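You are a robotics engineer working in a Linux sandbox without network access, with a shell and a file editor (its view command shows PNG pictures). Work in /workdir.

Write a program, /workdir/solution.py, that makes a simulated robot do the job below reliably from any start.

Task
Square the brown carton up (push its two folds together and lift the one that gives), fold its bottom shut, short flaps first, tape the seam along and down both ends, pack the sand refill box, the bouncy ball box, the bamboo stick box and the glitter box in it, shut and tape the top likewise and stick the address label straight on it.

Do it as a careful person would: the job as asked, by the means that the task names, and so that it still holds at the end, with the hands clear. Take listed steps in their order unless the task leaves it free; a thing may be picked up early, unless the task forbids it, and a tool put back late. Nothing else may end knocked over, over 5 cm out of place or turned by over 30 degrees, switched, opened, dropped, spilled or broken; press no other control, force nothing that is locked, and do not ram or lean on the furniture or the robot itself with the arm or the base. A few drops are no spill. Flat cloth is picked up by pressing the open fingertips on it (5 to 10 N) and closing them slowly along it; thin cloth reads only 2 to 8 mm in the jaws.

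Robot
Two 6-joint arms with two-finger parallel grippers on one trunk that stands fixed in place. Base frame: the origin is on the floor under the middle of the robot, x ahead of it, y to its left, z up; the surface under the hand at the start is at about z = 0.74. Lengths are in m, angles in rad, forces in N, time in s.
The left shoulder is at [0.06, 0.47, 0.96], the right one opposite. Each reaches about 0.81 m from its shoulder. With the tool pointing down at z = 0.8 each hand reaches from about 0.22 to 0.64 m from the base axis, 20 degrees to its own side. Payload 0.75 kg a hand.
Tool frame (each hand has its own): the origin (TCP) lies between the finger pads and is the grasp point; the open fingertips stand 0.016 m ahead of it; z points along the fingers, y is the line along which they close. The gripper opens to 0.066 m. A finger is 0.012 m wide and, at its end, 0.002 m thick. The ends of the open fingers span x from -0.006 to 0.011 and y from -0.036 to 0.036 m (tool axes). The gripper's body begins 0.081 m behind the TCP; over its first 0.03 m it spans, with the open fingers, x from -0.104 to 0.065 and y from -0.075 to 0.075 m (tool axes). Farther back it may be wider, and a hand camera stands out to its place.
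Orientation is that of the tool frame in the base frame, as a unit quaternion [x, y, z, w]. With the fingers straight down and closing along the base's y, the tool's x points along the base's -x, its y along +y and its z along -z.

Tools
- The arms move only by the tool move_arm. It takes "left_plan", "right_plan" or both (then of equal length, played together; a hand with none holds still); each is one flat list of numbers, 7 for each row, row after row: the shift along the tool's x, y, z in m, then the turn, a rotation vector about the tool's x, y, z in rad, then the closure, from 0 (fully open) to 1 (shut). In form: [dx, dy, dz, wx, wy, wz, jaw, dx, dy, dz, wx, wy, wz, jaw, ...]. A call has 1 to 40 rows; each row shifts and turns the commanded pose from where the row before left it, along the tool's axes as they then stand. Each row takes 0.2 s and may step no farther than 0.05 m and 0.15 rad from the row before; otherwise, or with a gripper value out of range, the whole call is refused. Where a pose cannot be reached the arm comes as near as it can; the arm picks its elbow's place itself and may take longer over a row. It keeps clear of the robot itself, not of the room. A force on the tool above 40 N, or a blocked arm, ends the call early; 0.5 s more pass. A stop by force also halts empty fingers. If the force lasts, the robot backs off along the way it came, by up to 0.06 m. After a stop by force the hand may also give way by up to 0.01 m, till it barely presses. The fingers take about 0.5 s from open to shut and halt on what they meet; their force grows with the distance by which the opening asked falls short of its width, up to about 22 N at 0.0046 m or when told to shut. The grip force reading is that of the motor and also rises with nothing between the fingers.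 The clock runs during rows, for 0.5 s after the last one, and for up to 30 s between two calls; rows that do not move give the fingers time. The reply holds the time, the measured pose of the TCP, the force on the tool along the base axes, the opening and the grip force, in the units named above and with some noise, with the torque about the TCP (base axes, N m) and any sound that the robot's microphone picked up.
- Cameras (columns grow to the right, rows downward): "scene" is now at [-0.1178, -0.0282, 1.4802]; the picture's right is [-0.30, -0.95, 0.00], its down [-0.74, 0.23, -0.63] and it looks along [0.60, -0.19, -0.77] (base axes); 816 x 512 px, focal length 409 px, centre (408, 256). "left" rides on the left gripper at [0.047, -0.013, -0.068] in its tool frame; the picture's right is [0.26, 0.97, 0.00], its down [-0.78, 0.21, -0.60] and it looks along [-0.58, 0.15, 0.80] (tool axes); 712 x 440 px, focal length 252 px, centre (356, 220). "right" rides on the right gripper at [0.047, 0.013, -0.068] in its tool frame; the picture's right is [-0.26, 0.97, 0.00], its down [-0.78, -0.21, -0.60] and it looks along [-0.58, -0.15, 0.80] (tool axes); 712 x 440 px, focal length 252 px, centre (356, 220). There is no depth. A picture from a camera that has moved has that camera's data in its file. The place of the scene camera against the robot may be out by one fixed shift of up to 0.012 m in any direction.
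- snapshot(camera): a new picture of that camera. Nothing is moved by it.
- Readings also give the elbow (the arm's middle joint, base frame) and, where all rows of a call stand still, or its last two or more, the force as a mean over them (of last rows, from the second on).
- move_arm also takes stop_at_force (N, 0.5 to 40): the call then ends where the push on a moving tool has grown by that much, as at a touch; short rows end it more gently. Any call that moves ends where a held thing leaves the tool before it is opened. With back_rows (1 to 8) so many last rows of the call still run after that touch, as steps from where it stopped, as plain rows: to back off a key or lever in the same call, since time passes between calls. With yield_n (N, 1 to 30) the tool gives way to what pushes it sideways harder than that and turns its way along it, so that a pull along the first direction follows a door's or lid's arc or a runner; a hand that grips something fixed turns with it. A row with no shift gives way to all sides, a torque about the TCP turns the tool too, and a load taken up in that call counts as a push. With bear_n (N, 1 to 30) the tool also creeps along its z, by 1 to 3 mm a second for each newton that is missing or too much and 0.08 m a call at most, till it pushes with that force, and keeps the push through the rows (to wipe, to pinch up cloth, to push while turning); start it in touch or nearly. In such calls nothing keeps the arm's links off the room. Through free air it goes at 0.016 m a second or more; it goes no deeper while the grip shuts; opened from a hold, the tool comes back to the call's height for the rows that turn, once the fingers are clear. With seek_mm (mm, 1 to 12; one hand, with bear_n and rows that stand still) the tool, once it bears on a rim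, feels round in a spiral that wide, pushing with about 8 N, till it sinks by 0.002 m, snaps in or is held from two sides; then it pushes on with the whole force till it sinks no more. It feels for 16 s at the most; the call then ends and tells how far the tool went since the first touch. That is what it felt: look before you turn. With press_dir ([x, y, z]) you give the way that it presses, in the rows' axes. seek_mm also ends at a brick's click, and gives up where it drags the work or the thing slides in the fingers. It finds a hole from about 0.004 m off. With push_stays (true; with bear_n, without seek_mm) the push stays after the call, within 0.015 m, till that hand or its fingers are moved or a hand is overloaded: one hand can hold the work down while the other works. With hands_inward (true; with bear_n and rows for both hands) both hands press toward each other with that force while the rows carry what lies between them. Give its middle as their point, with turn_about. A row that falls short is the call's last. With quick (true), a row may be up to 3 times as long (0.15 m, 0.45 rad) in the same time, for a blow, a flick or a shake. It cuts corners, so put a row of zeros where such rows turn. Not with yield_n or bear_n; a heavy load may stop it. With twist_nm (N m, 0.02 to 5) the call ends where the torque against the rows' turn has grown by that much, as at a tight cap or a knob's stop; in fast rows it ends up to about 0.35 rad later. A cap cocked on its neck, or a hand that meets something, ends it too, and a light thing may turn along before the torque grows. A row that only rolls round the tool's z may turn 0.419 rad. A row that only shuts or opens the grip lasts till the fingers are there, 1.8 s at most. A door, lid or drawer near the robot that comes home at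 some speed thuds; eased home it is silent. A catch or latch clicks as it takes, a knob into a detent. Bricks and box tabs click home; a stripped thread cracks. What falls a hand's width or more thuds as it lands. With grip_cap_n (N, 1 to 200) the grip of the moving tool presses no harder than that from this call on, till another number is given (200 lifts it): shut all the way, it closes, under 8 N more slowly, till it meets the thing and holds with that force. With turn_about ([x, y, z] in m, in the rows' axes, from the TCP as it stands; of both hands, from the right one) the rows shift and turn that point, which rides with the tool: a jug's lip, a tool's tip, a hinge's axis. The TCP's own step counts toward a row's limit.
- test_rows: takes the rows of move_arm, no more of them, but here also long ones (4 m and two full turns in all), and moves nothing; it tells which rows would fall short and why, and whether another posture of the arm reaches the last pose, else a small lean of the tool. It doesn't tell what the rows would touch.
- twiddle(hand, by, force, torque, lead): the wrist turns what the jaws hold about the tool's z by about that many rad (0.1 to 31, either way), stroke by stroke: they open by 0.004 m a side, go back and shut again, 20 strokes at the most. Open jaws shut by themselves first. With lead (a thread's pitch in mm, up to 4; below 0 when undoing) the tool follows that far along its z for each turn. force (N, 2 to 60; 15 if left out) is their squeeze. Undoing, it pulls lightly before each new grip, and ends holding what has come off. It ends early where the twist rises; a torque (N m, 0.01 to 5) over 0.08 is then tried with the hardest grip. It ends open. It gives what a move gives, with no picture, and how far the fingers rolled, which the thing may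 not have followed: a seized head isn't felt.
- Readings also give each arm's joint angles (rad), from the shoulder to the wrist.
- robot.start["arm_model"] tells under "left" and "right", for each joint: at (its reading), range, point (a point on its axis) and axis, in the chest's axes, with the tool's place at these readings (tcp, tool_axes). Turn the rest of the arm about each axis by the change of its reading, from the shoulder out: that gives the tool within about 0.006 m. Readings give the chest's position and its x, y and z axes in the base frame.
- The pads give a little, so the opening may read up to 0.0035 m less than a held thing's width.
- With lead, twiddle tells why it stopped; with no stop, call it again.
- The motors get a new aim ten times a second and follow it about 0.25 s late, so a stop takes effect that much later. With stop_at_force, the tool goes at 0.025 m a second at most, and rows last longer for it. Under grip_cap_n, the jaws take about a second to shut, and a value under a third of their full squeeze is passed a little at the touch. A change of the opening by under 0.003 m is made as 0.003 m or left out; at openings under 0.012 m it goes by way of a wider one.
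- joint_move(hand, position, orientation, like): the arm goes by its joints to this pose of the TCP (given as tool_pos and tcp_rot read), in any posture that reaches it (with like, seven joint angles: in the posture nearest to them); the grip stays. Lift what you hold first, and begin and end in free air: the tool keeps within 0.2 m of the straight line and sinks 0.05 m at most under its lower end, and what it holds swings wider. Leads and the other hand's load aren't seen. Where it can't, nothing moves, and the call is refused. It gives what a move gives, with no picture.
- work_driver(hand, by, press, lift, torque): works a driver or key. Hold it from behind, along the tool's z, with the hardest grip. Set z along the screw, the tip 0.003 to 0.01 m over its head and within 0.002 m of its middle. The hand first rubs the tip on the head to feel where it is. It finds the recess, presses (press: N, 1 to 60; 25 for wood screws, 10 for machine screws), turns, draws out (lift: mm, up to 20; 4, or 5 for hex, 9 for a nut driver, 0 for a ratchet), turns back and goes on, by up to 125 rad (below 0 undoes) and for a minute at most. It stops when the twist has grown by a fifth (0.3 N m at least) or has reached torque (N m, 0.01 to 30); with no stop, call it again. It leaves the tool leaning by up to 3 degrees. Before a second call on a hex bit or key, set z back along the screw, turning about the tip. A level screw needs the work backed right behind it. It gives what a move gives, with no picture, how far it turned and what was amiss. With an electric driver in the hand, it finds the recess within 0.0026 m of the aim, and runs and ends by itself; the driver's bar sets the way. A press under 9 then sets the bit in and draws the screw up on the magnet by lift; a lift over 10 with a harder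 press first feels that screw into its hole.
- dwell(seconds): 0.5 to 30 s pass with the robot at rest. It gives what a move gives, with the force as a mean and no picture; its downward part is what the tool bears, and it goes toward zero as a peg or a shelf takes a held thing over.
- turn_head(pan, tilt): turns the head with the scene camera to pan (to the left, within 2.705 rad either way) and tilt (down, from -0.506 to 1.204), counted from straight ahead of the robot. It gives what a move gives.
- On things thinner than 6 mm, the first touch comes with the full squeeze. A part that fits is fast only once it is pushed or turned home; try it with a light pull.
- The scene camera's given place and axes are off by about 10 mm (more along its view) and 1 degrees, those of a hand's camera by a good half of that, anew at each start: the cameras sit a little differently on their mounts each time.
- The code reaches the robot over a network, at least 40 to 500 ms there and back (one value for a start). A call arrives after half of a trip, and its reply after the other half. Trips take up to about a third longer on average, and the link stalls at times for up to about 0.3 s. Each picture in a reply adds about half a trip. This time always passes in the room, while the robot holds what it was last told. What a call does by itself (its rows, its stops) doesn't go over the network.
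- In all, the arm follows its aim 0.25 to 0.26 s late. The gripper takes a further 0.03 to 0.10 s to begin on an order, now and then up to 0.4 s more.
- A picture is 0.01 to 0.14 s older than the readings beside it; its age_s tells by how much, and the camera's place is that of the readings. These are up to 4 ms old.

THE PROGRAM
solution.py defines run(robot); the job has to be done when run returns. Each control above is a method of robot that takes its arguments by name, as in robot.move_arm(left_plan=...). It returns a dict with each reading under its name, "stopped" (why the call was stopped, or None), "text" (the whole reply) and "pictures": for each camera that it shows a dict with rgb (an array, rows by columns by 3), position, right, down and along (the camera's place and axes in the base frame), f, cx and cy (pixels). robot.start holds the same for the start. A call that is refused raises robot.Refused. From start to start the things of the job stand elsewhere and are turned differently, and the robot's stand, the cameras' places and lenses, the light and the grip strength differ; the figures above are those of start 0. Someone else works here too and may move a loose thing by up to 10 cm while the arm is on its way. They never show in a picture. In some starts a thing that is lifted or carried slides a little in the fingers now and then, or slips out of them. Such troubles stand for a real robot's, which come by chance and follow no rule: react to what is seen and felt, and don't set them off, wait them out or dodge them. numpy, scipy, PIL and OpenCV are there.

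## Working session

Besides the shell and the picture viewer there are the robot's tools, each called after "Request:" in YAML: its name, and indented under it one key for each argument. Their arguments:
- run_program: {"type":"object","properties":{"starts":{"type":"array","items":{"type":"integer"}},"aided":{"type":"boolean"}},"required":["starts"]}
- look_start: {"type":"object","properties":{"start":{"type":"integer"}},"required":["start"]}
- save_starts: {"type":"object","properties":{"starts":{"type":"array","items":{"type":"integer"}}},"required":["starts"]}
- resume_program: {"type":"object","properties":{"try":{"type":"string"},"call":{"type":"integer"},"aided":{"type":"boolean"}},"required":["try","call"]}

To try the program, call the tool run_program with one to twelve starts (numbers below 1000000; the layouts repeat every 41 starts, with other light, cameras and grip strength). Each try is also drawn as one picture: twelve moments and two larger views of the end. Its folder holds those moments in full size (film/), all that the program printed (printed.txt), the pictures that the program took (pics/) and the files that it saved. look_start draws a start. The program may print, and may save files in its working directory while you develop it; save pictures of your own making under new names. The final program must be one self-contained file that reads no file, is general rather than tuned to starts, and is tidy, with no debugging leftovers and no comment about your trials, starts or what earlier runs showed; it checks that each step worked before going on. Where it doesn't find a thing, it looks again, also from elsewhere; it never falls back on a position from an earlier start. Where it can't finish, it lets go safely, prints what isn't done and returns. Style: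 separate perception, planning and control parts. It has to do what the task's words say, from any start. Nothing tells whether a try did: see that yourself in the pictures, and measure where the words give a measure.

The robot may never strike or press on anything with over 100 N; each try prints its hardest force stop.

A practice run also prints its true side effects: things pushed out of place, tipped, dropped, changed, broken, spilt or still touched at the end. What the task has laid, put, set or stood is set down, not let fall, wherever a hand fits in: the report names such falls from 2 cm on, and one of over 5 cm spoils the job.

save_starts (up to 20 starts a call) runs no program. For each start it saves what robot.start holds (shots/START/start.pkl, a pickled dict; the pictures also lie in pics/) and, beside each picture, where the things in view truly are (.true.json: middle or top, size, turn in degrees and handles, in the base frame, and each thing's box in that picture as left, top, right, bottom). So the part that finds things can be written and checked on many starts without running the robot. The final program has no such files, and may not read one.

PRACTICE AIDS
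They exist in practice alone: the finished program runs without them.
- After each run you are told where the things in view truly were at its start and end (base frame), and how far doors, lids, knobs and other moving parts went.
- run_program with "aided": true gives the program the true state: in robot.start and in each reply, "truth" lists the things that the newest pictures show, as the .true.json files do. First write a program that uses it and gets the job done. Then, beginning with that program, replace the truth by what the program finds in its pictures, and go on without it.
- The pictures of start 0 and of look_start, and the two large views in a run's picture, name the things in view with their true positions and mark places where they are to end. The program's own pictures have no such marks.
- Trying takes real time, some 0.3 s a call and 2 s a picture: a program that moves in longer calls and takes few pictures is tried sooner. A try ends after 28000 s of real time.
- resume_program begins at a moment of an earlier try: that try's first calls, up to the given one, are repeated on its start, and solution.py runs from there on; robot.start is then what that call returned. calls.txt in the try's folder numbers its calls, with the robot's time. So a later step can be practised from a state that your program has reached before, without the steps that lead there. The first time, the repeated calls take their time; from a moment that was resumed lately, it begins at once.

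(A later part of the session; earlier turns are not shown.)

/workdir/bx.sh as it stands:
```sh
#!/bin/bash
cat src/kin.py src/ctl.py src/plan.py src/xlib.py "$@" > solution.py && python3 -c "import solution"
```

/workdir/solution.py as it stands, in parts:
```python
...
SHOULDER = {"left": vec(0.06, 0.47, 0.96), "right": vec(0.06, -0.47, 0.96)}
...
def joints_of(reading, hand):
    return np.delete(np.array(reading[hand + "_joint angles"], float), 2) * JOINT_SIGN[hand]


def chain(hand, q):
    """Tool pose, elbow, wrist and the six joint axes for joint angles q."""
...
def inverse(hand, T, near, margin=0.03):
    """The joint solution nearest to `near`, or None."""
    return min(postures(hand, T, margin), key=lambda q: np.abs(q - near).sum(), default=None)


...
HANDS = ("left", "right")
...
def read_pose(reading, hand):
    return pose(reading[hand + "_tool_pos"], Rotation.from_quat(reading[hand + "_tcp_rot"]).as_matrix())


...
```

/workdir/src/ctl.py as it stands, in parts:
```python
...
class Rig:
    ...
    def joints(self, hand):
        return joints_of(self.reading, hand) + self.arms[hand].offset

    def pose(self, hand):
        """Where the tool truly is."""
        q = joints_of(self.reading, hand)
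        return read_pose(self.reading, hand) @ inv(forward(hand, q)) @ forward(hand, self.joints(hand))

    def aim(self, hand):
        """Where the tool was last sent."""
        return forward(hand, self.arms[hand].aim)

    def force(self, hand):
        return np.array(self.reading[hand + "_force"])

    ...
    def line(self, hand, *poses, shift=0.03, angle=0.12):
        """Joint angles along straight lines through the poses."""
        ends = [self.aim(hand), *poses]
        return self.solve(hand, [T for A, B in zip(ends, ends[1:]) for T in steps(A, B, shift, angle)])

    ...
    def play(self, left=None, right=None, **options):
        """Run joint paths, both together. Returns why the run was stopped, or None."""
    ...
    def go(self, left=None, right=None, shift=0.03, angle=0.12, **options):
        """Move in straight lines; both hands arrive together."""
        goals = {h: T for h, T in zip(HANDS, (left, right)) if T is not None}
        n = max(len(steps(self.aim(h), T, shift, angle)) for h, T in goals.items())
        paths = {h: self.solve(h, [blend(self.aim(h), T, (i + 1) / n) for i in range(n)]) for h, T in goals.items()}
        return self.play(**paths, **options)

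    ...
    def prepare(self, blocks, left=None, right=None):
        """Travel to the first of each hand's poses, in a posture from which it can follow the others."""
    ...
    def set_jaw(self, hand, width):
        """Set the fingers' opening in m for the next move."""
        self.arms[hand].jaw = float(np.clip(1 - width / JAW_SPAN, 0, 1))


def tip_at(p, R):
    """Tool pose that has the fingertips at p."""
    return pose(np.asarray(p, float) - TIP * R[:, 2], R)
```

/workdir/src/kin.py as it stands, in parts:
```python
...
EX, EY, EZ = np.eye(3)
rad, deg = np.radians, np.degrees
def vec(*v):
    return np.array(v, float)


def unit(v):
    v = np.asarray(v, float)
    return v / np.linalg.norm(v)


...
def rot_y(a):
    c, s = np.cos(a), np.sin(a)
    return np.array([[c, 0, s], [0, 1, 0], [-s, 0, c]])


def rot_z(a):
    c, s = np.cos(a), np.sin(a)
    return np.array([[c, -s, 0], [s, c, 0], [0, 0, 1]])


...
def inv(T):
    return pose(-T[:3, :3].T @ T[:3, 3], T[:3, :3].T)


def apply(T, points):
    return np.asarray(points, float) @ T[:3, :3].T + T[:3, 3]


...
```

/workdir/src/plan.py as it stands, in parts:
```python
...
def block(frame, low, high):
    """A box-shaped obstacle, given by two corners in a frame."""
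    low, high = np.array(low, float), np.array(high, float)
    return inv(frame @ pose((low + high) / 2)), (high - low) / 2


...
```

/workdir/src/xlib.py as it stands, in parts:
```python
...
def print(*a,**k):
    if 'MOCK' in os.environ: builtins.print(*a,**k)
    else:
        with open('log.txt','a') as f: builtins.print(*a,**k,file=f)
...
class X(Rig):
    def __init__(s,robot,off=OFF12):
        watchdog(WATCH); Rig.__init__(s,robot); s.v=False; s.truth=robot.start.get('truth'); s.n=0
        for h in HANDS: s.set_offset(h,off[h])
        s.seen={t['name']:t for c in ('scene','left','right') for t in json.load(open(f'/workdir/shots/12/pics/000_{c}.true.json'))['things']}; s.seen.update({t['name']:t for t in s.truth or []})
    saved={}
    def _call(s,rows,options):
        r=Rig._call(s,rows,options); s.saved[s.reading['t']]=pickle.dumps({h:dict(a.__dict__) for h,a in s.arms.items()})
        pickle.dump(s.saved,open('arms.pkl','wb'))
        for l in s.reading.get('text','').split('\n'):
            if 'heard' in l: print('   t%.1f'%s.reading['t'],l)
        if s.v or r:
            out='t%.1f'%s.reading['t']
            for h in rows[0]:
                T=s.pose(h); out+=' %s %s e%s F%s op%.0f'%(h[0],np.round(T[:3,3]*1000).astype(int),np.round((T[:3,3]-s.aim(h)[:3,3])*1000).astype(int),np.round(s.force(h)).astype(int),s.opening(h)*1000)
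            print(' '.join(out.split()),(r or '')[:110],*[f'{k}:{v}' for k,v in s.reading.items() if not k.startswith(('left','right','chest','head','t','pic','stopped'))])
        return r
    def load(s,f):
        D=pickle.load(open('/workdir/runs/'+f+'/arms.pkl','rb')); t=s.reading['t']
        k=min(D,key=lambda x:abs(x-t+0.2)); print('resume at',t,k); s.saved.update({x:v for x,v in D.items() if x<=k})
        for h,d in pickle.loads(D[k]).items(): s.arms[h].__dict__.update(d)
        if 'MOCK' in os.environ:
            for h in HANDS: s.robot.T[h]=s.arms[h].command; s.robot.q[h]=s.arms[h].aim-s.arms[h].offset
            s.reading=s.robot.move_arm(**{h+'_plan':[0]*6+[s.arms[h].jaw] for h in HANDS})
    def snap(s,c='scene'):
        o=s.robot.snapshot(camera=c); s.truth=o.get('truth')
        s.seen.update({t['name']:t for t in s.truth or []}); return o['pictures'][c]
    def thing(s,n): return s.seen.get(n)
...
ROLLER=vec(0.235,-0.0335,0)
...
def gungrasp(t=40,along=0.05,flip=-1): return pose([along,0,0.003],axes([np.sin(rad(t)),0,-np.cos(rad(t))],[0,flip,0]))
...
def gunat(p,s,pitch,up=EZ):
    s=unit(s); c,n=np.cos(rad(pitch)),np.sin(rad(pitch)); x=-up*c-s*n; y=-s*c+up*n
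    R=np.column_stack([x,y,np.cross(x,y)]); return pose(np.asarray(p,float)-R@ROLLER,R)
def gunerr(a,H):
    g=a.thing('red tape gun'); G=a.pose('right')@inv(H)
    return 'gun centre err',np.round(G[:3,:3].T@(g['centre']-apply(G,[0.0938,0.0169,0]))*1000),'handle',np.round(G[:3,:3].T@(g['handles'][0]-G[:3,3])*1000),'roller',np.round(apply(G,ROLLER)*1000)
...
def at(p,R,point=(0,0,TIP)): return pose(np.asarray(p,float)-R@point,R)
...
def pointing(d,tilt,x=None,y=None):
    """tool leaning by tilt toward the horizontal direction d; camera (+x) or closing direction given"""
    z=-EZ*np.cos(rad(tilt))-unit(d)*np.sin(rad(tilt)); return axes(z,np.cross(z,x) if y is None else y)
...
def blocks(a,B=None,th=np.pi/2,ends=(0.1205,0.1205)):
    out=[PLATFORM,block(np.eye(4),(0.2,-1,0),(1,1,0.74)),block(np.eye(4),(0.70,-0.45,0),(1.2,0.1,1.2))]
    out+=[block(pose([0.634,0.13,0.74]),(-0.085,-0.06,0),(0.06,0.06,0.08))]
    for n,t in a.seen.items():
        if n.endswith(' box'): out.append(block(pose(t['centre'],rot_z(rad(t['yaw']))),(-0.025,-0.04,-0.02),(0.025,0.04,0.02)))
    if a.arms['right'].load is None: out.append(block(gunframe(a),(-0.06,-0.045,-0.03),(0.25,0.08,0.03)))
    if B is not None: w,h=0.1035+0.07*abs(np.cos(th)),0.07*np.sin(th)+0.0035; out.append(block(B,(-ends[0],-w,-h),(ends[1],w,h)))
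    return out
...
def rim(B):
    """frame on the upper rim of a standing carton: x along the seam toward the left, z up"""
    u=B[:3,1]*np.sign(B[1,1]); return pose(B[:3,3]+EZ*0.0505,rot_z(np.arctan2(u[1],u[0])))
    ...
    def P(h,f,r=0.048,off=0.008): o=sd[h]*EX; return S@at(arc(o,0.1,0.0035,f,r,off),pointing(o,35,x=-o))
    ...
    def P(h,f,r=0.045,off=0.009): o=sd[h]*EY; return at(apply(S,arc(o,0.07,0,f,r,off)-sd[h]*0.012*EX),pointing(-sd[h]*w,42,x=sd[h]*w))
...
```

View /workdir/v/a.png

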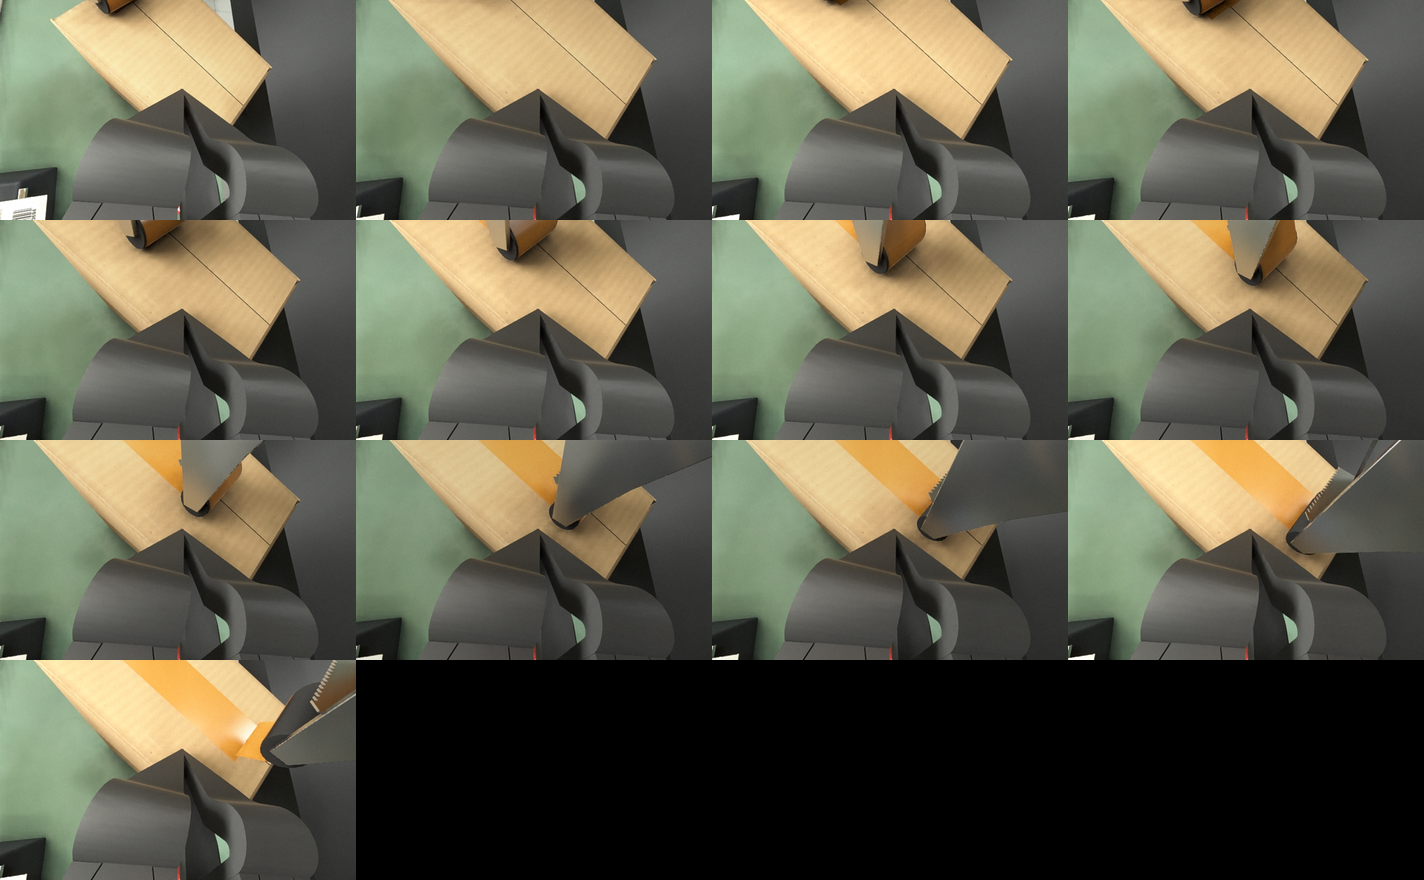

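```bash
cd /workdir; cat src/x0.py | head -60; python3 -c "
import pickle
log,pics=pickle.load(open('runs/009_start12/sysid.pkl','rb'))
print(len(log)); print(log[5])"
```

```text
import time, json, pickle
import numpy as np
from scipy.spatial.transform import Rotation as Rot
from PIL import Image

def R_of(q): return Rot.from_quat(q).as_matrix()
def frame(z, y):
    z=np.array(z,float); z/=np.linalg.norm(z); y=np.array(y,float); y-=z*(y@z); y/=np.linalg.norm(y)
    return np.column_stack([np.cross(y,z),y,z])

class H:
    def __init__(s, robot):
        s.r=robot; s.last=robot.start
        s.cmd={h:(np.array(robot.start[h+'_tool_pos']),R_of(robot.start[h+'_tcp_rot'])) for h in('left','right')}
        s.jaw={'left':0,'right':0}
    def go(s,h,p,R,jaw=None,**kw):
        p0,R0=s.cmd[h]; p=np.array(p,float)
        if jaw is not None: s.jaw[h]=jaw
        w=Rot.from_matrix(R0.T@R).as_rotvec()
        n=int(max(1,np.ceil(np.linalg.norm(p-p0)/0.03),np.ceil(np.linalg.norm(w)/0.12)))
        rows=[];Rc=R0
        for i in range(n):
            rows+=list(Rc.T@((p-p0)/n))+list(w/n)+[s.jaw[h]]
            Rc=Rc@Rot.from_rotvec(w/n).as_matrix()
        t=time.time()
        o=s.r.move_arm(**{h+'_plan':[float(v) for v in rows]},**kw)
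        s.cmd[h]=(p,R); s.last=o
        pm=np.array(o[h+'_tool_pos']);Rm=R_of(o[h+'_tcp_rot'])
        print(h,'t',o['t'],'n',n,'err mm',np.round((pm-p)*1000,1),'deg',np.round(np.degrees(Rot.from_matrix(Rm@R.T).as_rotvec()),1),'F',o[h+'_force'],'q',o[h+'_joint angles'],o['stopped'],list(o['pictures']),'wall',round(time.time()-t,2))
        return o

def run(robot):
    print([k for k in dir(robot) if not k.startswith('_')])
    print(json.dumps(robot.start.get('truth')))
    a=H(robot)
    D=frame([0,0,-1],[0,1,0])
    o=a.go('right',[0.35,-0.3,1.05],D); print(o['text']); print(list(o))
    for i in range(3): a.go('right',[0.35,-0.3,1.05],D)
    o=a.go('left',[0.4,0.3,1.05],D)
    o=robot.snapshot(camera='scene'); print(o['text']); print(list(o)); print(json.dumps(o.get('truth')))
    # over the gun, camera straight down
    T=frame([-0.58,0,-0.8],[0,1,0])
    for p,R in [([0.42,-0.45,0.93],D),([0.5,-0.45,0.88],T),([0.52,-0.45,0.84],T),([0.5,-0.45,0.95],D)]:
        a.go('right',p,R); o=robot.snapshot(camera='right')
    print(json.dumps(o.get('truth')))
    a.go('right',[0.5,-0.36,0.9],frame([0,0,-1],[1,0,0]))
    a.go('right',[0.5,-0.33,0.82],frame([0,0,-1],[1,0,0]));robot.snapshot(camera='right')
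    a.go('right',[0.5,-0.33,0.95],frame([0,0,-1],[1,0,0]))
    a.go('right',[0.5,-0.55,0.95],frame([0,0,-1],[0,1,0]))
    a.go('right',[0.5,-0.58,0.82],frame([0,0,-1],[-1,0,0]));robot.snapshot(camera='right')
    a.go('right',[0.5,-0.58,1.0],frame([0,0,-1],[-1,0,0]))
    a.go('left',[0.5,0.13,0.9],D);robot.snapshot(camera='left')
    a.go('left',[0.49,0.13,0.82],D);robot.snapshot(camera='left')
    a.go('left',[0.49,0.13,1.0],D)
    print(robot.test_rows(left_plan=[0,0,0.5,0,0,0,0])['text'])
    print(robot.turn_head(pan=0.0,tilt=0.9)['text'])
    robot.snapshot(camera='scene')
61
({'left': array([[ 0.24999219,  0.92713571,  0.27914741,  0.39716916],
       [ 0.95705806, -0.19290699, -0.21639492, -0.03932138],
       [-0.14677797,  0.32125732, -0.93554795,  0.93501857],
       [ 0.        ,  0.        ,  0.        ,  1.        ]]), 'right': array([[-1.00000000e+00,  2.16938102e-17, -7.32195639e-17,
         3.30000000e-01],
       [ 2.82691434e-18,  1.00000000e+00,  8.21062270e-18,
        -5.00000000e-01],
       [ 3.20961705e-17,  3.56624117e-18, -1.00000000e+00,
         1.00000000e+00],
       [ 0.00000000e+00,  0.00000000e+00,  0.00000000e+00,
         1.00000000e+00]])}, {'stopped': None, 'text': "t: 9.2\nleft_tool_pos: [0.3981, -0.0383, 0.9157]\nleft_tcp_rot: [0.774, 0.611, 0.048, 0.157]\nleft_force: [11.2, -16.3, -0.6]\nleft_mean force: [11.38, -17.7, -0.19]\nleft_wrist_torque: [0.16, 0.13, 0.02]\nleft_opening: 0.066\nleft_grasp_force: 0.0\nleft_joint angles: [1.028, 0.773, 0.0, 0.89, -0.143, 1.178, -0.744]\nleft_elbow: [0.19, 0.2539, 1.133]\nright_tool_pos: [0.3302, -0.5003, 0.9994]\nright_tcp_rot: [0.0, 1.0, 0.006, -0.006]\nright_force: [7.1, 0.5, 1.1]\nright_mean force: [7.35, -0.08, 1.54]\nright_wrist_torque: [-0.05, 0.18, -0.02]\nright_opening: 0.066\nright_grasp_force: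 0.0\nright_joint angles: [-0.12, -0.255, 0.0, 2.047, 0.01, 1.363, -0.122]\nright_elbow: [0.042, -0.4679, 1.2649]\nleft joints allow a turn about the tool's z of: [2.269, -3.665]\nchest position: [-0.0, 0.0, 0.9599]\nchest axes: [[1.0, 0.0, 0.0], [0.0, 1.0, 0.0], [0.0, 0.0, 1.0]]\nhead pan, tilt: [-0.089, 0.84]", 't': 9.2, 'left_tool_pos': [0.3981, -0.0383, 0.9157], 'left_tcp_rot': [0.774, 0.611, 0.048, 0.157], 'left_force': [11.2, -16.3, -0.6], 'left_mean force': [11.38, -17.7, -0.19], 'left_wrist_torque': [0.16, 0.13, 0.02], 'left_opening': 0.066, 'left_grasp_force': 0.0, 'left_joint angles': [1.028, 0.773, 0.0, 0.89, -0.143, 1.178, -0.744], 'left_elbow': [0.19, 0.2539, 1.133], 'right_tool_pos': [0.3302, -0.5003, 0.9994], 'right_tcp_rot': [0.0, 1.0, 0.006, -0.006], 'right_force': [7.1, 0.5, 1.1], 'right_mean force': [7.35, -0.08, 1.54], 'right_wrist_torque': [-0.05, 0.18, -0.02], 'right_opening': 0.066, 'right_grasp_force': 0.0, 'right_joint angles': [-0.12, -0.255, 0.0, 2.047, 0.01, 1.363, -0.122], 'right_elbow': [0.042, -0.4679, 1.2649], "left joints allow a turn about the tool's z of": [2.269, -3.665], 'chest position': [-0.0, 0.0, 0.9599], 'chest axes': [[1.0, 0.0, 0.0], [0.0, 1.0, 0.0], [0.0, 0.0, 1.0]], 'head pan, tilt': [-0.089, 0.84]})
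```

```bash
cd /workdir && cat > an9.py <<'E'
import pickle,numpy as np
from solution import *
import builtins; print=builtins.print
for n in (12,21,24):
  log,pics=pickle.load(open(f'runs/009_start{n}/sysid.pkl','rb'))
  for h in HANDS:
    D=[];Tq=[];Q=[]
    for cmd,r in log:
        if h+'_force' not in r: continue
        q=joints_of(r,h); qc=inverse(h,cmd[h],q,0)
        if qc is None: continue
        q2=inverse(h,read_pose(r,h),q,0)
        T,el,wr,ax=chain(h,q); P=[SHOULDER[h],SHOULDER[h],el,wr,wr,wr]
        F=np.array(r.get(h+'_mean force',r[h+'_force'])); M=np.array(r[h+'_wrist_torque'])
        tau=np.array([a@(np.cross(T[:3,3]-p,F)+M) for a,p in zip(ax,P)])
        D.append(q2-qc);Tq.append(tau);Q.append(q)
    D=np.array(D);Tq=np.array(Tq); ok=np.abs(D).max(1)<0.06; D=D[ok];Tq=Tq[ok]
    out=[]
    for j in range(6):
        k,b=np.polyfit(D[:,j],Tq[:,j],1); out.append('%.0f(%.2f r%.2f sd%.2f)'%(k,b,np.corrcoef(D[:,j],Tq[:,j])[0,1],Tq[:,j].std()))
    print(n,h,*out)
E
python3 an9.py
```

```text
12 left 25(-0.13 r0.18 sd0.66) -24(0.58 r-0.32 sd1.07) 283(-0.29 r0.65 sd2.71) 8(0.00 r0.37 sd0.14) -125(-0.87 r-0.35 sd2.13) -2(0.00 r-0.49 sd0.03)
12 right 9(0.14 r0.09 sd0.66) 24(0.45 r0.23 sd1.07) 278(0.92 r0.84 sd2.54) 3(0.01 r0.10 sd0.28) -118(0.71 r-0.45 sd1.45) -0(0.00 r-0.03 sd0.03)
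21 left 67(0.03 r0.27 sd0.62) -30(0.55 r-0.38 sd1.19) 64(-1.61 r0.26 sd2.94) 4(-0.02 r0.19 sd0.18) -13(-1.12 r-0.07 sd2.28) 0(0.02 r0.03 sd0.03)
21 right 9(0.15 r0.14 sd0.61) 13(0.41 r0.19 sd0.94) 330(-0.25 r0.71 sd2.35) 2(-0.02 r0.06 sd0.25) 28(-0.30 r0.10 sd1.42) -1(-0.01 r-0.28 sd0.03)
24 left -5(-0.10 r-0.03 sd0.64) -31(0.47 r-0.46 sd1.08) 172(-1.41 r0.55 sd2.86) 5(-0.02 r0.25 sd0.14) -69(-1.20 r-0.26 sd2.23) 1(0.00 r0.10 sd0.03)
24 right 21(0.22 r0.16 sd0.62) 12(0.49 r0.15 sd1.01) 324(-0.65 r0.83 sd2.48) -3(0.05 r-0.09 sd0.28) 70(-0.04 r0.20 sd1.46) -1(-0.01 r-0.20 sd0.04)
```

```bash
cd /workdir && cat > src/x19.py <<'E'
def run(robot):
    a=X(robot); a.set_jaw('right',0); log=[]
    def rec(tag): r=robot.dwell(seconds=0.5); log.append((tag,a.arms['right'].command.copy(),{k:v for k,v in r.items() if k!='pictures'})); pickle.dump(log,open('stiff.pkl','wb'))
    for i,(p,d,t,x) in enumerate((((0.31,-0.385),EY,20,EX),((0.60,-0.35),-EX,35,-EY),((0.58,-0.35),-EY,35,EX))):
        R=pointing(d,t,x=x); P=lambda v: tip_at(vec(*p,0.74)+v,R)
        a.prepare(blocks(a),right=[P([0,0,0.06]),P([0,0,0])]); a.go(right=P([0,0,0.01])); a.go(right=P([0,0,-0.003]),shift=0.004)
        for z in (-0.006,-0.01,-0.014,-0.018): a.go(right=P([0,0,z])); rec((i,'z',z))
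        for ax in (EX,EY):
            for s in (0.004,0.008,0.012,0.004,-0.004,-0.008,-0.012,0): a.go(right=P(s*ax+[0,0,-0.018])); rec((i,tuple(ax),s))
        a.go(right=P([0,0,0.08]))
E
./bx.sh src/x19.py && timeout 100 python3 mock.py 12
```

```text
mock t 78 calls 74
```

Request:
run_program:
  starts: [12]
  aided: true

```text
start 12: the program ran to its end; ended at 148 s after 134 calls; force stops 25, the hardest at 62 N; side effects: none; picture: runs/040_start12/film.png
truly, at the start (base frame, m): brown carton middle [0.448, -0.09, 0.742], turned -90.0 degrees; sand refill box middle [0.334, 0.169, 0.758], turned -137.0 degrees; brown carton inside top [0.403, -0.09, 0.813], turned -90.0 degrees; bouncy ball box middle [0.451, 0.213, 0.757], turned 78.0 degrees; bamboo stick box middle [0.372, 0.082, 0.755], turned -92.0 degrees; glitter box middle [0.512, 0.047, 0.756], turned 73.0 degrees; address label middle [0.608, 0.13, 0.815], turned -90.0 degrees; brown carton back wall middle [0.448, -0.23, 0.751], turned to 178.0 degrees (shut 90.0, open 0.0); brown carton back bottom flap middle [0.362, -0.23, 0.751], turned to 0.0 degrees (shut 90.0, open 0.0); brown carton back top flap middle [0.534, -0.23, 0.751], turned to 0.0 degrees (shut 90.0, open 0.0); brown carton front bottom flap middle [0.362, -0.09, 0.742], turned to 0.0 degrees (shut 90.0, open 0.0); brown carton left wall middle [0.448, -0.06, 0.748], turned to 2.0 degrees (shut 90.0, open 0.0); brown carton left bottom flap middle [0.366, -0.06, 0.748], turned to 0.0 degrees (shut 90.0, open 0.0); brown carton front top flap middle [0.534, -0.09, 0.742], turned to 0.0 degrees (shut 90.0, open 0.0); brown carton left top flap middle [0.53, -0.06, 0.748], turned to 0.0 degrees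 (shut 90.0, open 0.0); red tape gun middle [0.472, -0.453, 0.769], turned 5.0 degrees
truly, at the end (base frame, m): brown carton middle [0.448, -0.09, 0.742], turned -90.0 degrees; sand refill box middle [0.334, 0.169, 0.758], turned -137.0 degrees; brown carton inside top [0.403, -0.09, 0.813], turned -90.0 degrees; bouncy ball box middle [0.451, 0.213, 0.757], turned 78.0 degrees; bamboo stick box middle [0.372, 0.082, 0.755], turned -92.0 degrees; glitter box middle [0.512, 0.047, 0.756], turned 73.0 degrees; address label middle [0.608, 0.13, 0.815], turned -90.0 degrees; red tape gun middle [0.474, -0.444, 0.769], turned -2.0 degrees; brown carton right top flap middle [0.53, -0.26, 0.744], turned to -0.0 degrees (shut 90.0, open 0.0); brown carton back top flap middle [0.534, -0.23, 0.751], turned to 0.0 degrees (shut 90.0, open 0.0); brown carton back wall middle [0.448, -0.23, 0.751], turned to 178.0 degrees (shut 90.0, open 0.0); brown carton back bottom flap middle [0.362, -0.23, 0.751], turned to 0.0 degrees (shut 90.0, open 0.0); carton leaflet middle [0.797, -0.18, 0.873], turned -90.0 degrees; brown carton front top flap middle [0.534, -0.09, 0.742], turned to 0.0 degrees (shut 90.0, open 0.0); brown carton left top flap middle [0.53, -0.06, 0.748], turned to 0.0 degrees (shut 90.0, open 0.0); brown carton left bottom flap middle [0.366, -0.06, 0.748], turned to 0.0 degrees (shut 90.0, open 0.0)
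truly, parts that move: brown carton back wall turns from 90 (shut) to 0 (open) degrees: 178 at the start, 178 to 178 on the way, 178 at the end; brown carton back bottom flap turns from 90 (shut) to 0 (open) degrees: 0 at the start, 0 to 0 on the way, 0 at the end; brown carton back top flap turns from 90 (shut) to 0 (open) degrees: 0 at the start, 0 to 0 on the way, 0 at the end; brown carton front bottom flap turns from 90 (shut) to 0 (open) degrees: 0 at the start, 0 to 0 on the way, 0 at the end; brown carton left wall turns from 90 (shut) to 0 (open) degrees: 2 at the start, 2 to 2 on the way, 2 at the end; brown carton left bottom flap turns from 90 (shut) to 0 (open) degrees: 0 at the start, 0 to 0 on the way, 0 at the end; brown carton front top flap turns from 90 (shut) to 0 (open) degrees: 0 at the start, 0 to 0 on the way, 0 at the end; brown carton left top flap turns from 90 (shut) to 0 (open) degrees: 0 at the start, 0 to 0 on the way, 0 at the end
```

```bash
cd /workdir && cat > an10.py <<'E'
import pickle,numpy as np
from solution import *
import builtins; print=builtins.print
h='right'
for tag,cmd,r in pickle.load(open('runs/040_start12/stiff.pkl','rb')):
    q=joints_of(r,h); qc=inverse(h,cmd,q,0); q2=inverse(h,read_pose(r,h),q,0)
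    T,el,wr,ax=chain(h,q); P=[SHOULDER[h],SHOULDER[h],el,wr,wr,wr]
    F=np.array(r.get(h+'_mean force',r[h+'_force'])); M=np.array(r[h+'_wrist_torque'])
    tau=np.array([a@(np.cross(T[:3,3]-p,F)+M) for a,p in zip(ax,P)])
    print(tag[0],np.round((q2-qc)*1000).astype(int),np.round(tau,1),np.round(F).astype(int),M,np.round((read_pose(r,h)[:3,3]-cmd[:3,3])*1000).astype(int))
E
python3 an10.py | sed 's/  */ /g' | awk 'NR<=12 || (NR>20&&NR<=32) || (NR>40&&NR<=50)'
```

```text
0 [ -1 -37 -1 11 26 -9] [-0.1 -5.7 2.5 0.3 3.7 0.1] [-11 -4 31] [-0.13 0.19 -0.15] [ 3 0 11]
0 [ 2 0 1 -4 1 5] [ 0.2 -2.3 -1.4 -0.2 0.4 0. ] [1 2 8] [-0.22 0.2 -0.12] [0 0 0]
0 [0 0 0 0 0 0] [ 0.3 -1.6 0.3 0.1 0.6 -0.1] [-3 0 8] [ 0.11 -0.04 0.08] [0 0 0]
0 [0 0 0 0 0 0] [ 0.3 -2.2 -0.4 0.2 0.4 0.1] [-2 1 9] [ 0.14 0.03 -0.11] [0 0 0]
0 [0 0 0 0 0 0] [ 0.2 -2. -0.3 0.2 0.5 0.1] [-2 1 8] [ 0.15 0.03 -0.09] [0 0 0]
0 [ 0 -1 1 0 0 -1] [ 0.4 -2.3 -0.7 0.1 0.4 0.1] [-1 1 9] [ 0.08 0.06 -0.08] [0 0 0]
0 [ 3 0 2 -9 0 7] [ 0.7 -2.6 -2. 0. 0.1 0.1] [1 4 9] [-0.24 0.26 -0.18] [0 0 0]
0 [-1 0 -1 3 1 -4] [ 0.3 -1.7 0.3 0. 0.7 -0.1] [-3 0 8] [ 0.07 -0.04 0.08] [0 0 0]
0 [0 0 0 0 0 0] [ 0.3 -1.6 0.2 0.1 0.5 -0. ] [-3 0 7] [ 0.17 -0.09 0.06] [0 0 0]
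0 [0 0 0 0 0 0] [ 0.2 -1.6 0.2 0. 0.5 -0. ] [-2 0 7] [ 0.14 -0.05 0.07] [0 0 0]
0 [ 1 0 -1 -1 2 2] [ 0.2 -1.5 0.4 0.1 0.6 -0.1] [-3 0 7] [ 0.16 -0.02 0.08] [0 0 0]
0 [0 0 1 0 0 0] [ 0.4 -2.3 -0.7 0.1 0.4 0. ] [-1 1 9] [ 0.11 0.05 -0.04] [0 0 0]
1 [ 2 -30 12 8 -1 -11] [ 0.1 -7.4 0.9 0.1 1.1 0.1] [-17 -3 21] [-0.4 0.16 -0.36] [ 1 2 13]
1 [ 2 -36 12 -9 0 10] [ 0.2 -9.1 1. 0. 1.2 -0. ] [-21 -4 25] [-0.45 0.15 -0.32] [ 3 2 16]
1 [ 2 -43 10 10 1 -12] [ 0.2 -10.3 1.3 0. 1.5 -0.1] [-25 -5 29] [-0.61 0.15 -0.38] [ 5 2 20]
1 [ 0 0 0 -1 1 3] [ 0.1 -1. 0.1 -0.1 0. -0.1] [-2 -1 3] [-0.01 -0.03 0.07] [0 0 0]
1 [ -1 -1 1 12 -2 -13] [-0.1 -0.8 -0.1 -0.1 0. -0.1] [-1 -1 2] [ 0. -0.08 0.12] [0 0 0]
1 [ 5 -52 17 -42 -3 46] [ 0.1 -9.7 1.3 0. 1.1 -0. ] [-24 -6 27] [-0.07 0.05 -0.01] [ 5 5 24]
1 [ 7 -53 18 -24 -2 26] [ 0.5 -9.3 1.2 0. 1. -0.1] [-23 -5 25] [-0.14 0. -0.03] [ 4 5 25]
1 [ -2 -9 -5 -34 2 31] [-0.5 -0.5 -2.9 -0.3 -0.4 -0.1] [ 9 1 -3] [-0.09 -0.14 0.1 ] [5 0 7]
1 [ -2 -10 -6 -30 4 27] [-0.4 -0.8 -3.8 -0.3 -0.2 -0. ] [12 2 -3] [-0.16 -0.07 -0.08] [ 5 -1 8]
1 [ -3 -10 -6 -51 3 47] [-0.5 -1. -3.7 -0.3 -0.1 -0.1] [11 2 -3] [-0.16 -0.1 -0.06] [ 6 -1 8]
1 [ -3 -8 -8 -99 5 93] [-0.7 -1.4 -4.1 -0.3 0.1 -0. ] [12 2 -2] [-0.11 -0.11 -0.04] [ 7 -1 8]
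1 [ 0 0 0 3 1 -2] [ 0.3 -0.2 -0.5 -0.1 -0.1 -0.1] [1 1 0] [-0.12 -0.04 0.03] [0 0 0]
2 [ 6 -53 1 0 -3 13] [ 2.6 -12.1 -1.8 -0.2 -3.4 0.2] [-16 2 29] [-2.71 0.08 -0.17] [ 9 3 27]
2 [ 8 -60 3 1 0 10] [ 2.5 -13.1 -2.8 -0.1 -3. 0.1] [-14 2 31] [-2.78 0.17 -0.03] [10 5 30]
2 [ 12 -64 -1 2 -4 -2] [ 3.4 -13.8 -3.2 0. -3.1 -0. ] [-14 3 32] [-2.99 0.1 0.1 ] [12 7 34]
2 [0 0 0 0 0 0] [-0.2 -1.1 -0.5 -0.1 0.3 0.1] [-1 0 2] [-0.47 -0.21 -0.3 ] [0 0 0]
2 [ 13 -76 7 7 4 9] [ 3.6 -11.6 -0.8 -0. -3.6 0.4] [-21 3 29] [-2.81 -0.38 -0.71] [14 8 38]
2 [ 13 -70 -2 11 -1 5] [ 4.1 -11.5 -1.2 0.2 -3.5 0.3] [-19 4 28] [-2.74 -0.29 -0.59] [14 8 38]
2 [ 17 -67 -4 12 1 -2] [ 4.4 -11. -1.6 0.2 -3.2 0.2] [-17 5 26] [-2.65 -0.28 -0.38] [15 11 38]
2 [ 6 -32 -14 2 -6 7] [ -0.9 -10.4 -7. 0.6 1.6 0.2] [ 9 1 17] [-1.95 0.18 -0.15] [ 9 4 21]
2 [ 0 -35 -13 0 -2 -12] [ -1.9 -10. -7.9 0.5 2.2 -0.1] [13 -1 15] [-1.7 0.24 0.29] [11 0 21]
2 [ -5 -37 -12 -3 -3 -10] [ -2.4 -10.3 -7.7 0.4 2.1 -0. ] [12 -2 16] [-1.72 0.23 0.18] [11 -3 22]
```

```bash
cd /workdir && python3 - <<'E'
s=open('src/xlib.py').read()
s=s.replace("""            if 'heard' in l: print('   t%.1f'%s.reading['t'],l)
""","""            if 'heard' in l: print('   t%.1f'%s.reading['t'],l); s.heard+=l
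""").replace("    saved={}\n","    saved={}; heard=''\n")
open('src/xlib.py','w').write(s)
E
cat > src/x20.py <<'E'
def run(robot):
    a=X(robot); a.load('036_start12'); a.theta=rad(90)
    B=pose([0.376,-0.074,0.861],rot_z(rad(45.8))@rot_y(np.pi/2)); S=rim(B); H=gungrasp()
    def G(x,z,p,y=-0.003): return S@gunat([x,y,z],EX,p)@H
    def L(z,x=0.06): return S@at([x,0,z],pointing(EX,66,x=EX))
    def show():
        a.snap(); Gn=inv(S)@a.pose('right')@inv(H); R=apply(Gn,ROLLER); c=a.thing('brown carton'); q=joints_of(a.reading,'right'); qc=inverse('right',a.arms['right'].command,q,0)
        T,el,wr,ax=chain('right',q); p=apply(S,R); J=np.array([np.cross(x,p-o) for x,o in zip(ax,[SHOULDER['right']]*2+[el,wr,wr,wr])])@S[:3,:3]
        print('t%.0f'%a.reading['t'],'cmd',np.round(apply(inv(S)@a.aim('right')@inv(H),ROLLER)*1000),'at',np.round(R*1000),'F',np.round(S[:3,:3].T@a.force('right')),'dq',np.round((a.joints('right')-a.arms['right'].aim)*1000),'Jx',np.round(J[:,0]*100),'Jz',np.round(J[:,2]*100),*gunerr(a,H)[1:4:2],c['centre'][:2])
    a.go(left=L(-0.008),shift=0.006); a.go(right=G(-0.12,-0.05,-12)); show(); x=-0.11
    for k in range(7):
        a.go(right=G(x,-0.05,-12),shift=0.005); show()
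        if 'rip' in a.heard: break
        x+=0.005
    x+=0.003
    for z in (-0.035,-0.02,-0.005): a.go(right=G(x,z,-12),shift=0.005); show()
    a.play(right=a.line('right',G(x-0.003,0.004,-12),G(-0.097,0.008,-10),shift=0.004)); show()
    a.play(right=a.line('right',G(-0.096,0.002,-8),G(-0.09,0.0,-6),G(-0.07,0.0,-2),shift=0.004)); show()
    a.go(left=L(0.05,0.12))
    d=unit([0.6,-1,0])
    def L2(z): return S@at([0.0,-0.056,z],pointing(d,48,x=-d))
    a.set_jaw('left',0); bl=blocks(a,B,ends=(0.052,0.1205))+[block(S,(-0.15,-0.035,0),(-0.04,0.035,0.3))]
    a.prepare(bl,left=[L2(0.04),L2(0)]); a.snap('left'); a.go(left=L2(-0.01),shift=0.01)
    for k in ((0.0,0.0,14),(0.05,0.0,35),(0.09,0.0,52),(0.10,0.0,62)): a.go(right=G(*k),shift=0.008,angle=0.06); show()
    a.snap('left')
    for k in ((0.108,-0.001,65),(0.112,-0.006,65),(0.108,-0.014,65),(0.102,-0.02,65),(0.097,-0.03,65),(0.092,-0.04,65),(0.092,-0.05,65)): a.go(right=G(*k),shift=0.004); show()
    for p in (58,52,46,40):
        a.go(right=G(0.1,-0.05,p),shift=0.005); show()
        if 'snap' in a.heard: break
    a.go(right=G(0.14,-0.045,50),shift=0.005); a.go(right=G(0.17,0.06,34)); show(); a.go(left=L2(0.08)); a.snap('left')
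    for x,d in ((0.1,unit([1,-0.5,0])),(-0.1,unit([-0.7,-1,0]))):
        try: a.prepare(bl,left=[S@at([x+0.06*d[0],0.06*d[1],0.03],pointing(d,30,x=d))]); a.snap('left')
        except Trouble as e: print(e)
E
./bx.sh src/x20.py && T0=340 timeout 100 python3 mock.py 12 v | tail -22 | cut -c1-150
```

```text
t352 cmd [-72.  -3. -20.] at [-71.  -7.   0.] F [-0.  1.  0.] dq [  5. -31. -17. -11.   8.  11.] Jx [51.  1. 11. 25. 20. 13.] Jz [  0. -49. -42.  13. 
t353 cmd [-72.  -3.  -5.] at [-71.  -6.  15.] F [-0.  1.  0.] dq [  5. -31. -16. -11.   8.  11.] Jx [51.  1. 10. 26. 19. 13.] Jz [  0. -49. -43.  13. 
t355 cmd [-97.  -3.   8.] at [-100.   -5.   12.] F [-0.  1.  0.] dq [ -1.   2. -17. -11.   8.   3.] Jx [51.  1. 12. 26. 19. 13.] Jz [  0. -49. -42.  1
t359 cmd [-70.  -3.   0.] at [-69.  -5.  16.] F [-0.  1.  0.] dq [  5. -30.  -2. -11.  -1.  11.] Jx [51.  1.  5. 28. 10. 14.] Jz [  0. -51. -45.   6. 
t375 cmd [ 0. -3.  0.] at [ 1. -7.  6.] F [-0.  1.  0.] dq [  5.   2. -16. -11.   8.  11.] Jx [ 51.  -1.  -9.  28. -18.  15.] Jz [  0. -51. -44.  -9. 
t378 cmd [50. -3. -0.] at [53. -7.  7.] F [-0.  1.  0.] dq [  5.   1. -17. -11.   8.  11.] Jx [ 51.  -2. -19.  19. -25.  14.] Jz [  0. -47. -33. -22. 
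t381 cmd [90. -3.  0.] at [93. -5.  7.] F [-0.  1.  0.] dq [  5.  -0. -17. -11.   8.   3.] Jx [ 51.  -3. -19.  12. -23.  11.] Jz [  0. -45. -24. -27. 
t383 cmd [100.  -3.  -0.] at [103.  -4.   7.] F [-0.  1.  0.] dq [  5.  -1. -17. -11.   8.   3.] Jx [ 51.  -3. -17.   8. -21.   9.] Jz [  0. -44. -20.
t385 cmd [108.  -3.  -1.] at [111.  -4.   6.] F [-0.  1.  0.] dq [  5.  -1. -17. -11.   8.   3.] Jx [ 51.  -3. -16.   7. -20.   9.] Jz [  0. -44. -18.
t386 cmd [112.  -3.  -6.] at [116.  -4.   0.] F [-0.  1.  0.] dq [  5.  -1. -17.  -9.   8.   6.] Jx [ 51.  -4. -16.   7. -20.   9.] Jz [  0. -44. -18.
t387 cmd [108.  -3. -14.] at [110.  -7.   8.] F [-0.  1.  0.] dq [ -1. -43.  -2. -11.  -1.  11.] Jx [ 51.  -3. -17.   7. -21.   9.] Jz [  0. -44. -19.
t388 cmd [102.  -3. -20.] at [104.  -7.   1.] F [-0.  1.  0.] dq [ -1. -43.  -2. -11.  -1.  11.] Jx [ 51.  -4. -17.   7. -21.   9.] Jz [  0. -44. -19.
t389 cmd [ 97.  -3. -30.] at [100.  -8.  -9.] F [-0.  1.  0.] dq [ -1. -43.  -2. -11.  -1.  11.] Jx [ 51.  -4. -18.   6. -21.   9.] Jz [  0. -44. -19.
t390 cmd [ 92.  -3. -40.] at [ 95.  -8. -19.] F [-0.  1.  0.] dq [ -1. -43.  -2. -11.  -1.  11.] Jx [ 51.  -5. -19.   5. -21.   9.] Jz [  0. -44. -19.
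t392 cmd [ 92.  -3. -50.] at [ 93.  -6. -47.] F [-0.  1.  0.] dq [ -1.  -1.  -2. -11.  -1.  11.] Jx [ 51.  -7. -20.   4. -21.   9.] Jz [  0. -44. -18.
t393 cmd [100.  -3. -50.] at [104.  -7. -31.] F [-0.  1.  0.] dq [ -1. -42.  -2.  -3.  -1.  11.] Jx [ 51.  -6. -21.   8. -23.  11.] Jz [  0. -45. -21.
t394 cmd [100.  -3. -50.] at [104.  -7. -31.] F [-0.  1.  0.] dq [ -1. -41.  -2.  -3.  -1.  11.] Jx [ 51.  -6. -22.  10. -24.  12.] Jz [  0. -46. -24.
t396 cmd [100.  -3. -50.] at [104.  -7. -31.] F [-0.  1.  0.] dq [ -1. -40.  -2.  -3.  -1.  11.] Jx [ 51.  -6. -22.  12. -25.  12.] Jz [  0. -47. -27.
t397 cmd [100.  -3. -50.] at [103.  -7. -31.] F [-0.  1.  0.] dq [ -1. -38.  -2.  -3.  -1.  11.] Jx [ 51.  -5. -23.  14. -26.  13.] Jz [  0. -48. -30.
t402 cmd [170.  -3.  60.] at [169.  -3.  86.] F [-0.  1.  0.] dq [ -1. -41. -17.  -3.   8.   3.] Jx [ 51.   3. -14.  23. -20.  14.] Jz [  0. -51. -30.
the left hand cannot work at [ 0.51 -0.13  0.96]
mock t 415 calls 39
```

Request:
resume_program:
  try: "036_start12"
  call: 213
  aided: true

```text
start 12: the program ran to its end; ended at 412 s after 65 calls; force stops 0; side effects: order gun is still touched; picture: runs/041_start12/film.png
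truly, at the start (base frame, m): brown carton middle [0.448, -0.09, 0.742], turned -90.0 degrees; sand refill box middle [0.334, 0.169, 0.758], turned -137.0 degrees; brown carton inside top [0.403, -0.09, 0.813], turned -90.0 degrees; bouncy ball box middle [0.451, 0.213, 0.757], turned 78.0 degrees; bamboo stick box middle [0.372, 0.082, 0.755], turned -92.0 degrees; glitter box middle [0.512, 0.047, 0.756], turned 73.0 degrees; address label middle [0.608, 0.13, 0.815], turned -90.0 degrees; brown carton back wall middle [0.448, -0.23, 0.751], turned to 178.0 degrees (shut 90.0, open 0.0); brown carton back bottom flap middle [0.362, -0.23, 0.751], turned to 0.0 degrees (shut 90.0, open 0.0); brown carton back top flap middle [0.534, -0.23, 0.751], turned to 0.0 degrees (shut 90.0, open 0.0); brown carton front bottom flap middle [0.362, -0.09, 0.742], turned to 0.0 degrees (shut 90.0, open 0.0); brown carton left wall middle [0.448, -0.06, 0.748], turned to 2.0 degrees (shut 90.0, open 0.0); brown carton left bottom flap middle [0.366, -0.06, 0.748], turned to 0.0 degrees (shut 90.0, open 0.0); brown carton front top flap middle [0.534, -0.09, 0.742], turned to 0.0 degrees (shut 90.0, open 0.0); brown carton left top flap middle [0.53, -0.06, 0.748], turned to 0.0 degrees (shut 90.0, open 0.0); red tape gun middle [0.472, -0.453, 0.769], turned 5.0 degrees
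truly, at the end (base frame, m): brown carton middle [0.28, -0.084, 0.861], turned -47.0 degrees; sand refill box middle [0.334, 0.169, 0.758], turned -137.0 degrees; bamboo stick box middle [0.37, 0.099, 0.755], turned -89.0 degrees; glitter box middle [0.528, 0.179, 0.756], turned 87.0 degrees; address label middle [0.608, 0.13, 0.815], turned -90.0 degrees; brown carton left bottom flap middle [0.288, 0.01, 0.909], turned to 88.3 degrees (shut 90.0, open 0.0); red tape gun middle [0.213, 0.054, 1.118], turned -77.0 degrees; brown carton left wall middle [0.265, 0.037, 0.861], turned to 87.5 degrees (shut 90.0, open 0.0); brown carton back bottom flap middle [0.368, -0.01, 0.934], turned to 53.0 degrees (shut 90.0, open 0.0); brown carton front bottom flap middle [0.297, -0.068, 0.938], turned to 42.9 degrees (shut 90.0, open 0.0); brown carton back wall middle [0.389, 0.009, 0.861], turned to 92.5 degrees (shut 90.0, open 0.0); brown carton left top flap middle [0.267, 0.035, 0.779], turned to 4.0 degrees (shut 90.0, open 0.0); brown carton right bottom flap middle [0.38, -0.085, 0.909], turned to 88.6 degrees (shut 90.0, open 0.0); brown carton back top flap middle [0.39, 0.01, 0.775], turned to -1.6 degrees (shut 90.0, open 0.0); brown carton front top flap middle [0.28, -0.084, 0.775], turned to 0.5 degrees (shut 90.0, open 0.0); label feeder middle [0.634, 0.13, 0.777], turned -90.0 degrees
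truly, parts that move: brown carton back wall turns from 90 (shut) to 0 (open) degrees: 178 at the start, 90.2 to 178 on the way, 92.5 at the end; brown carton back bottom flap turns from 90 (shut) to 0 (open) degrees: 0 at the start, 0 to 90.3 on the way, 53 at the end; brown carton back top flap turns from 90 (shut) to 0 (open) degrees: 0 at the start, -2.5 to 0.3 on the way, -1.6 at the end; brown carton front bottom flap turns from 90 (shut) to 0 (open) degrees: 0 at the start, 0 to 90.3 on the way, 42.9 at the end; brown carton left wall turns from 90 (shut) to 0 (open) degrees: 2 at the start, 2 to 89.8 on the way, 87.5 at the end; brown carton left bottom flap turns from 90 (shut) to 0 (open) degrees: 0 at the start, 0 to 90 on the way, 88.3 at the end; brown carton front top flap turns from 90 (shut) to 0 (open) degrees: 0 at the start, -0.3 to 1.4 on the way, 0.5 at the end; brown carton left top flap turns from 90 (shut) to 0 (open) degrees: 0 at the start, 0 to 4 on the way, 4 at the end
```

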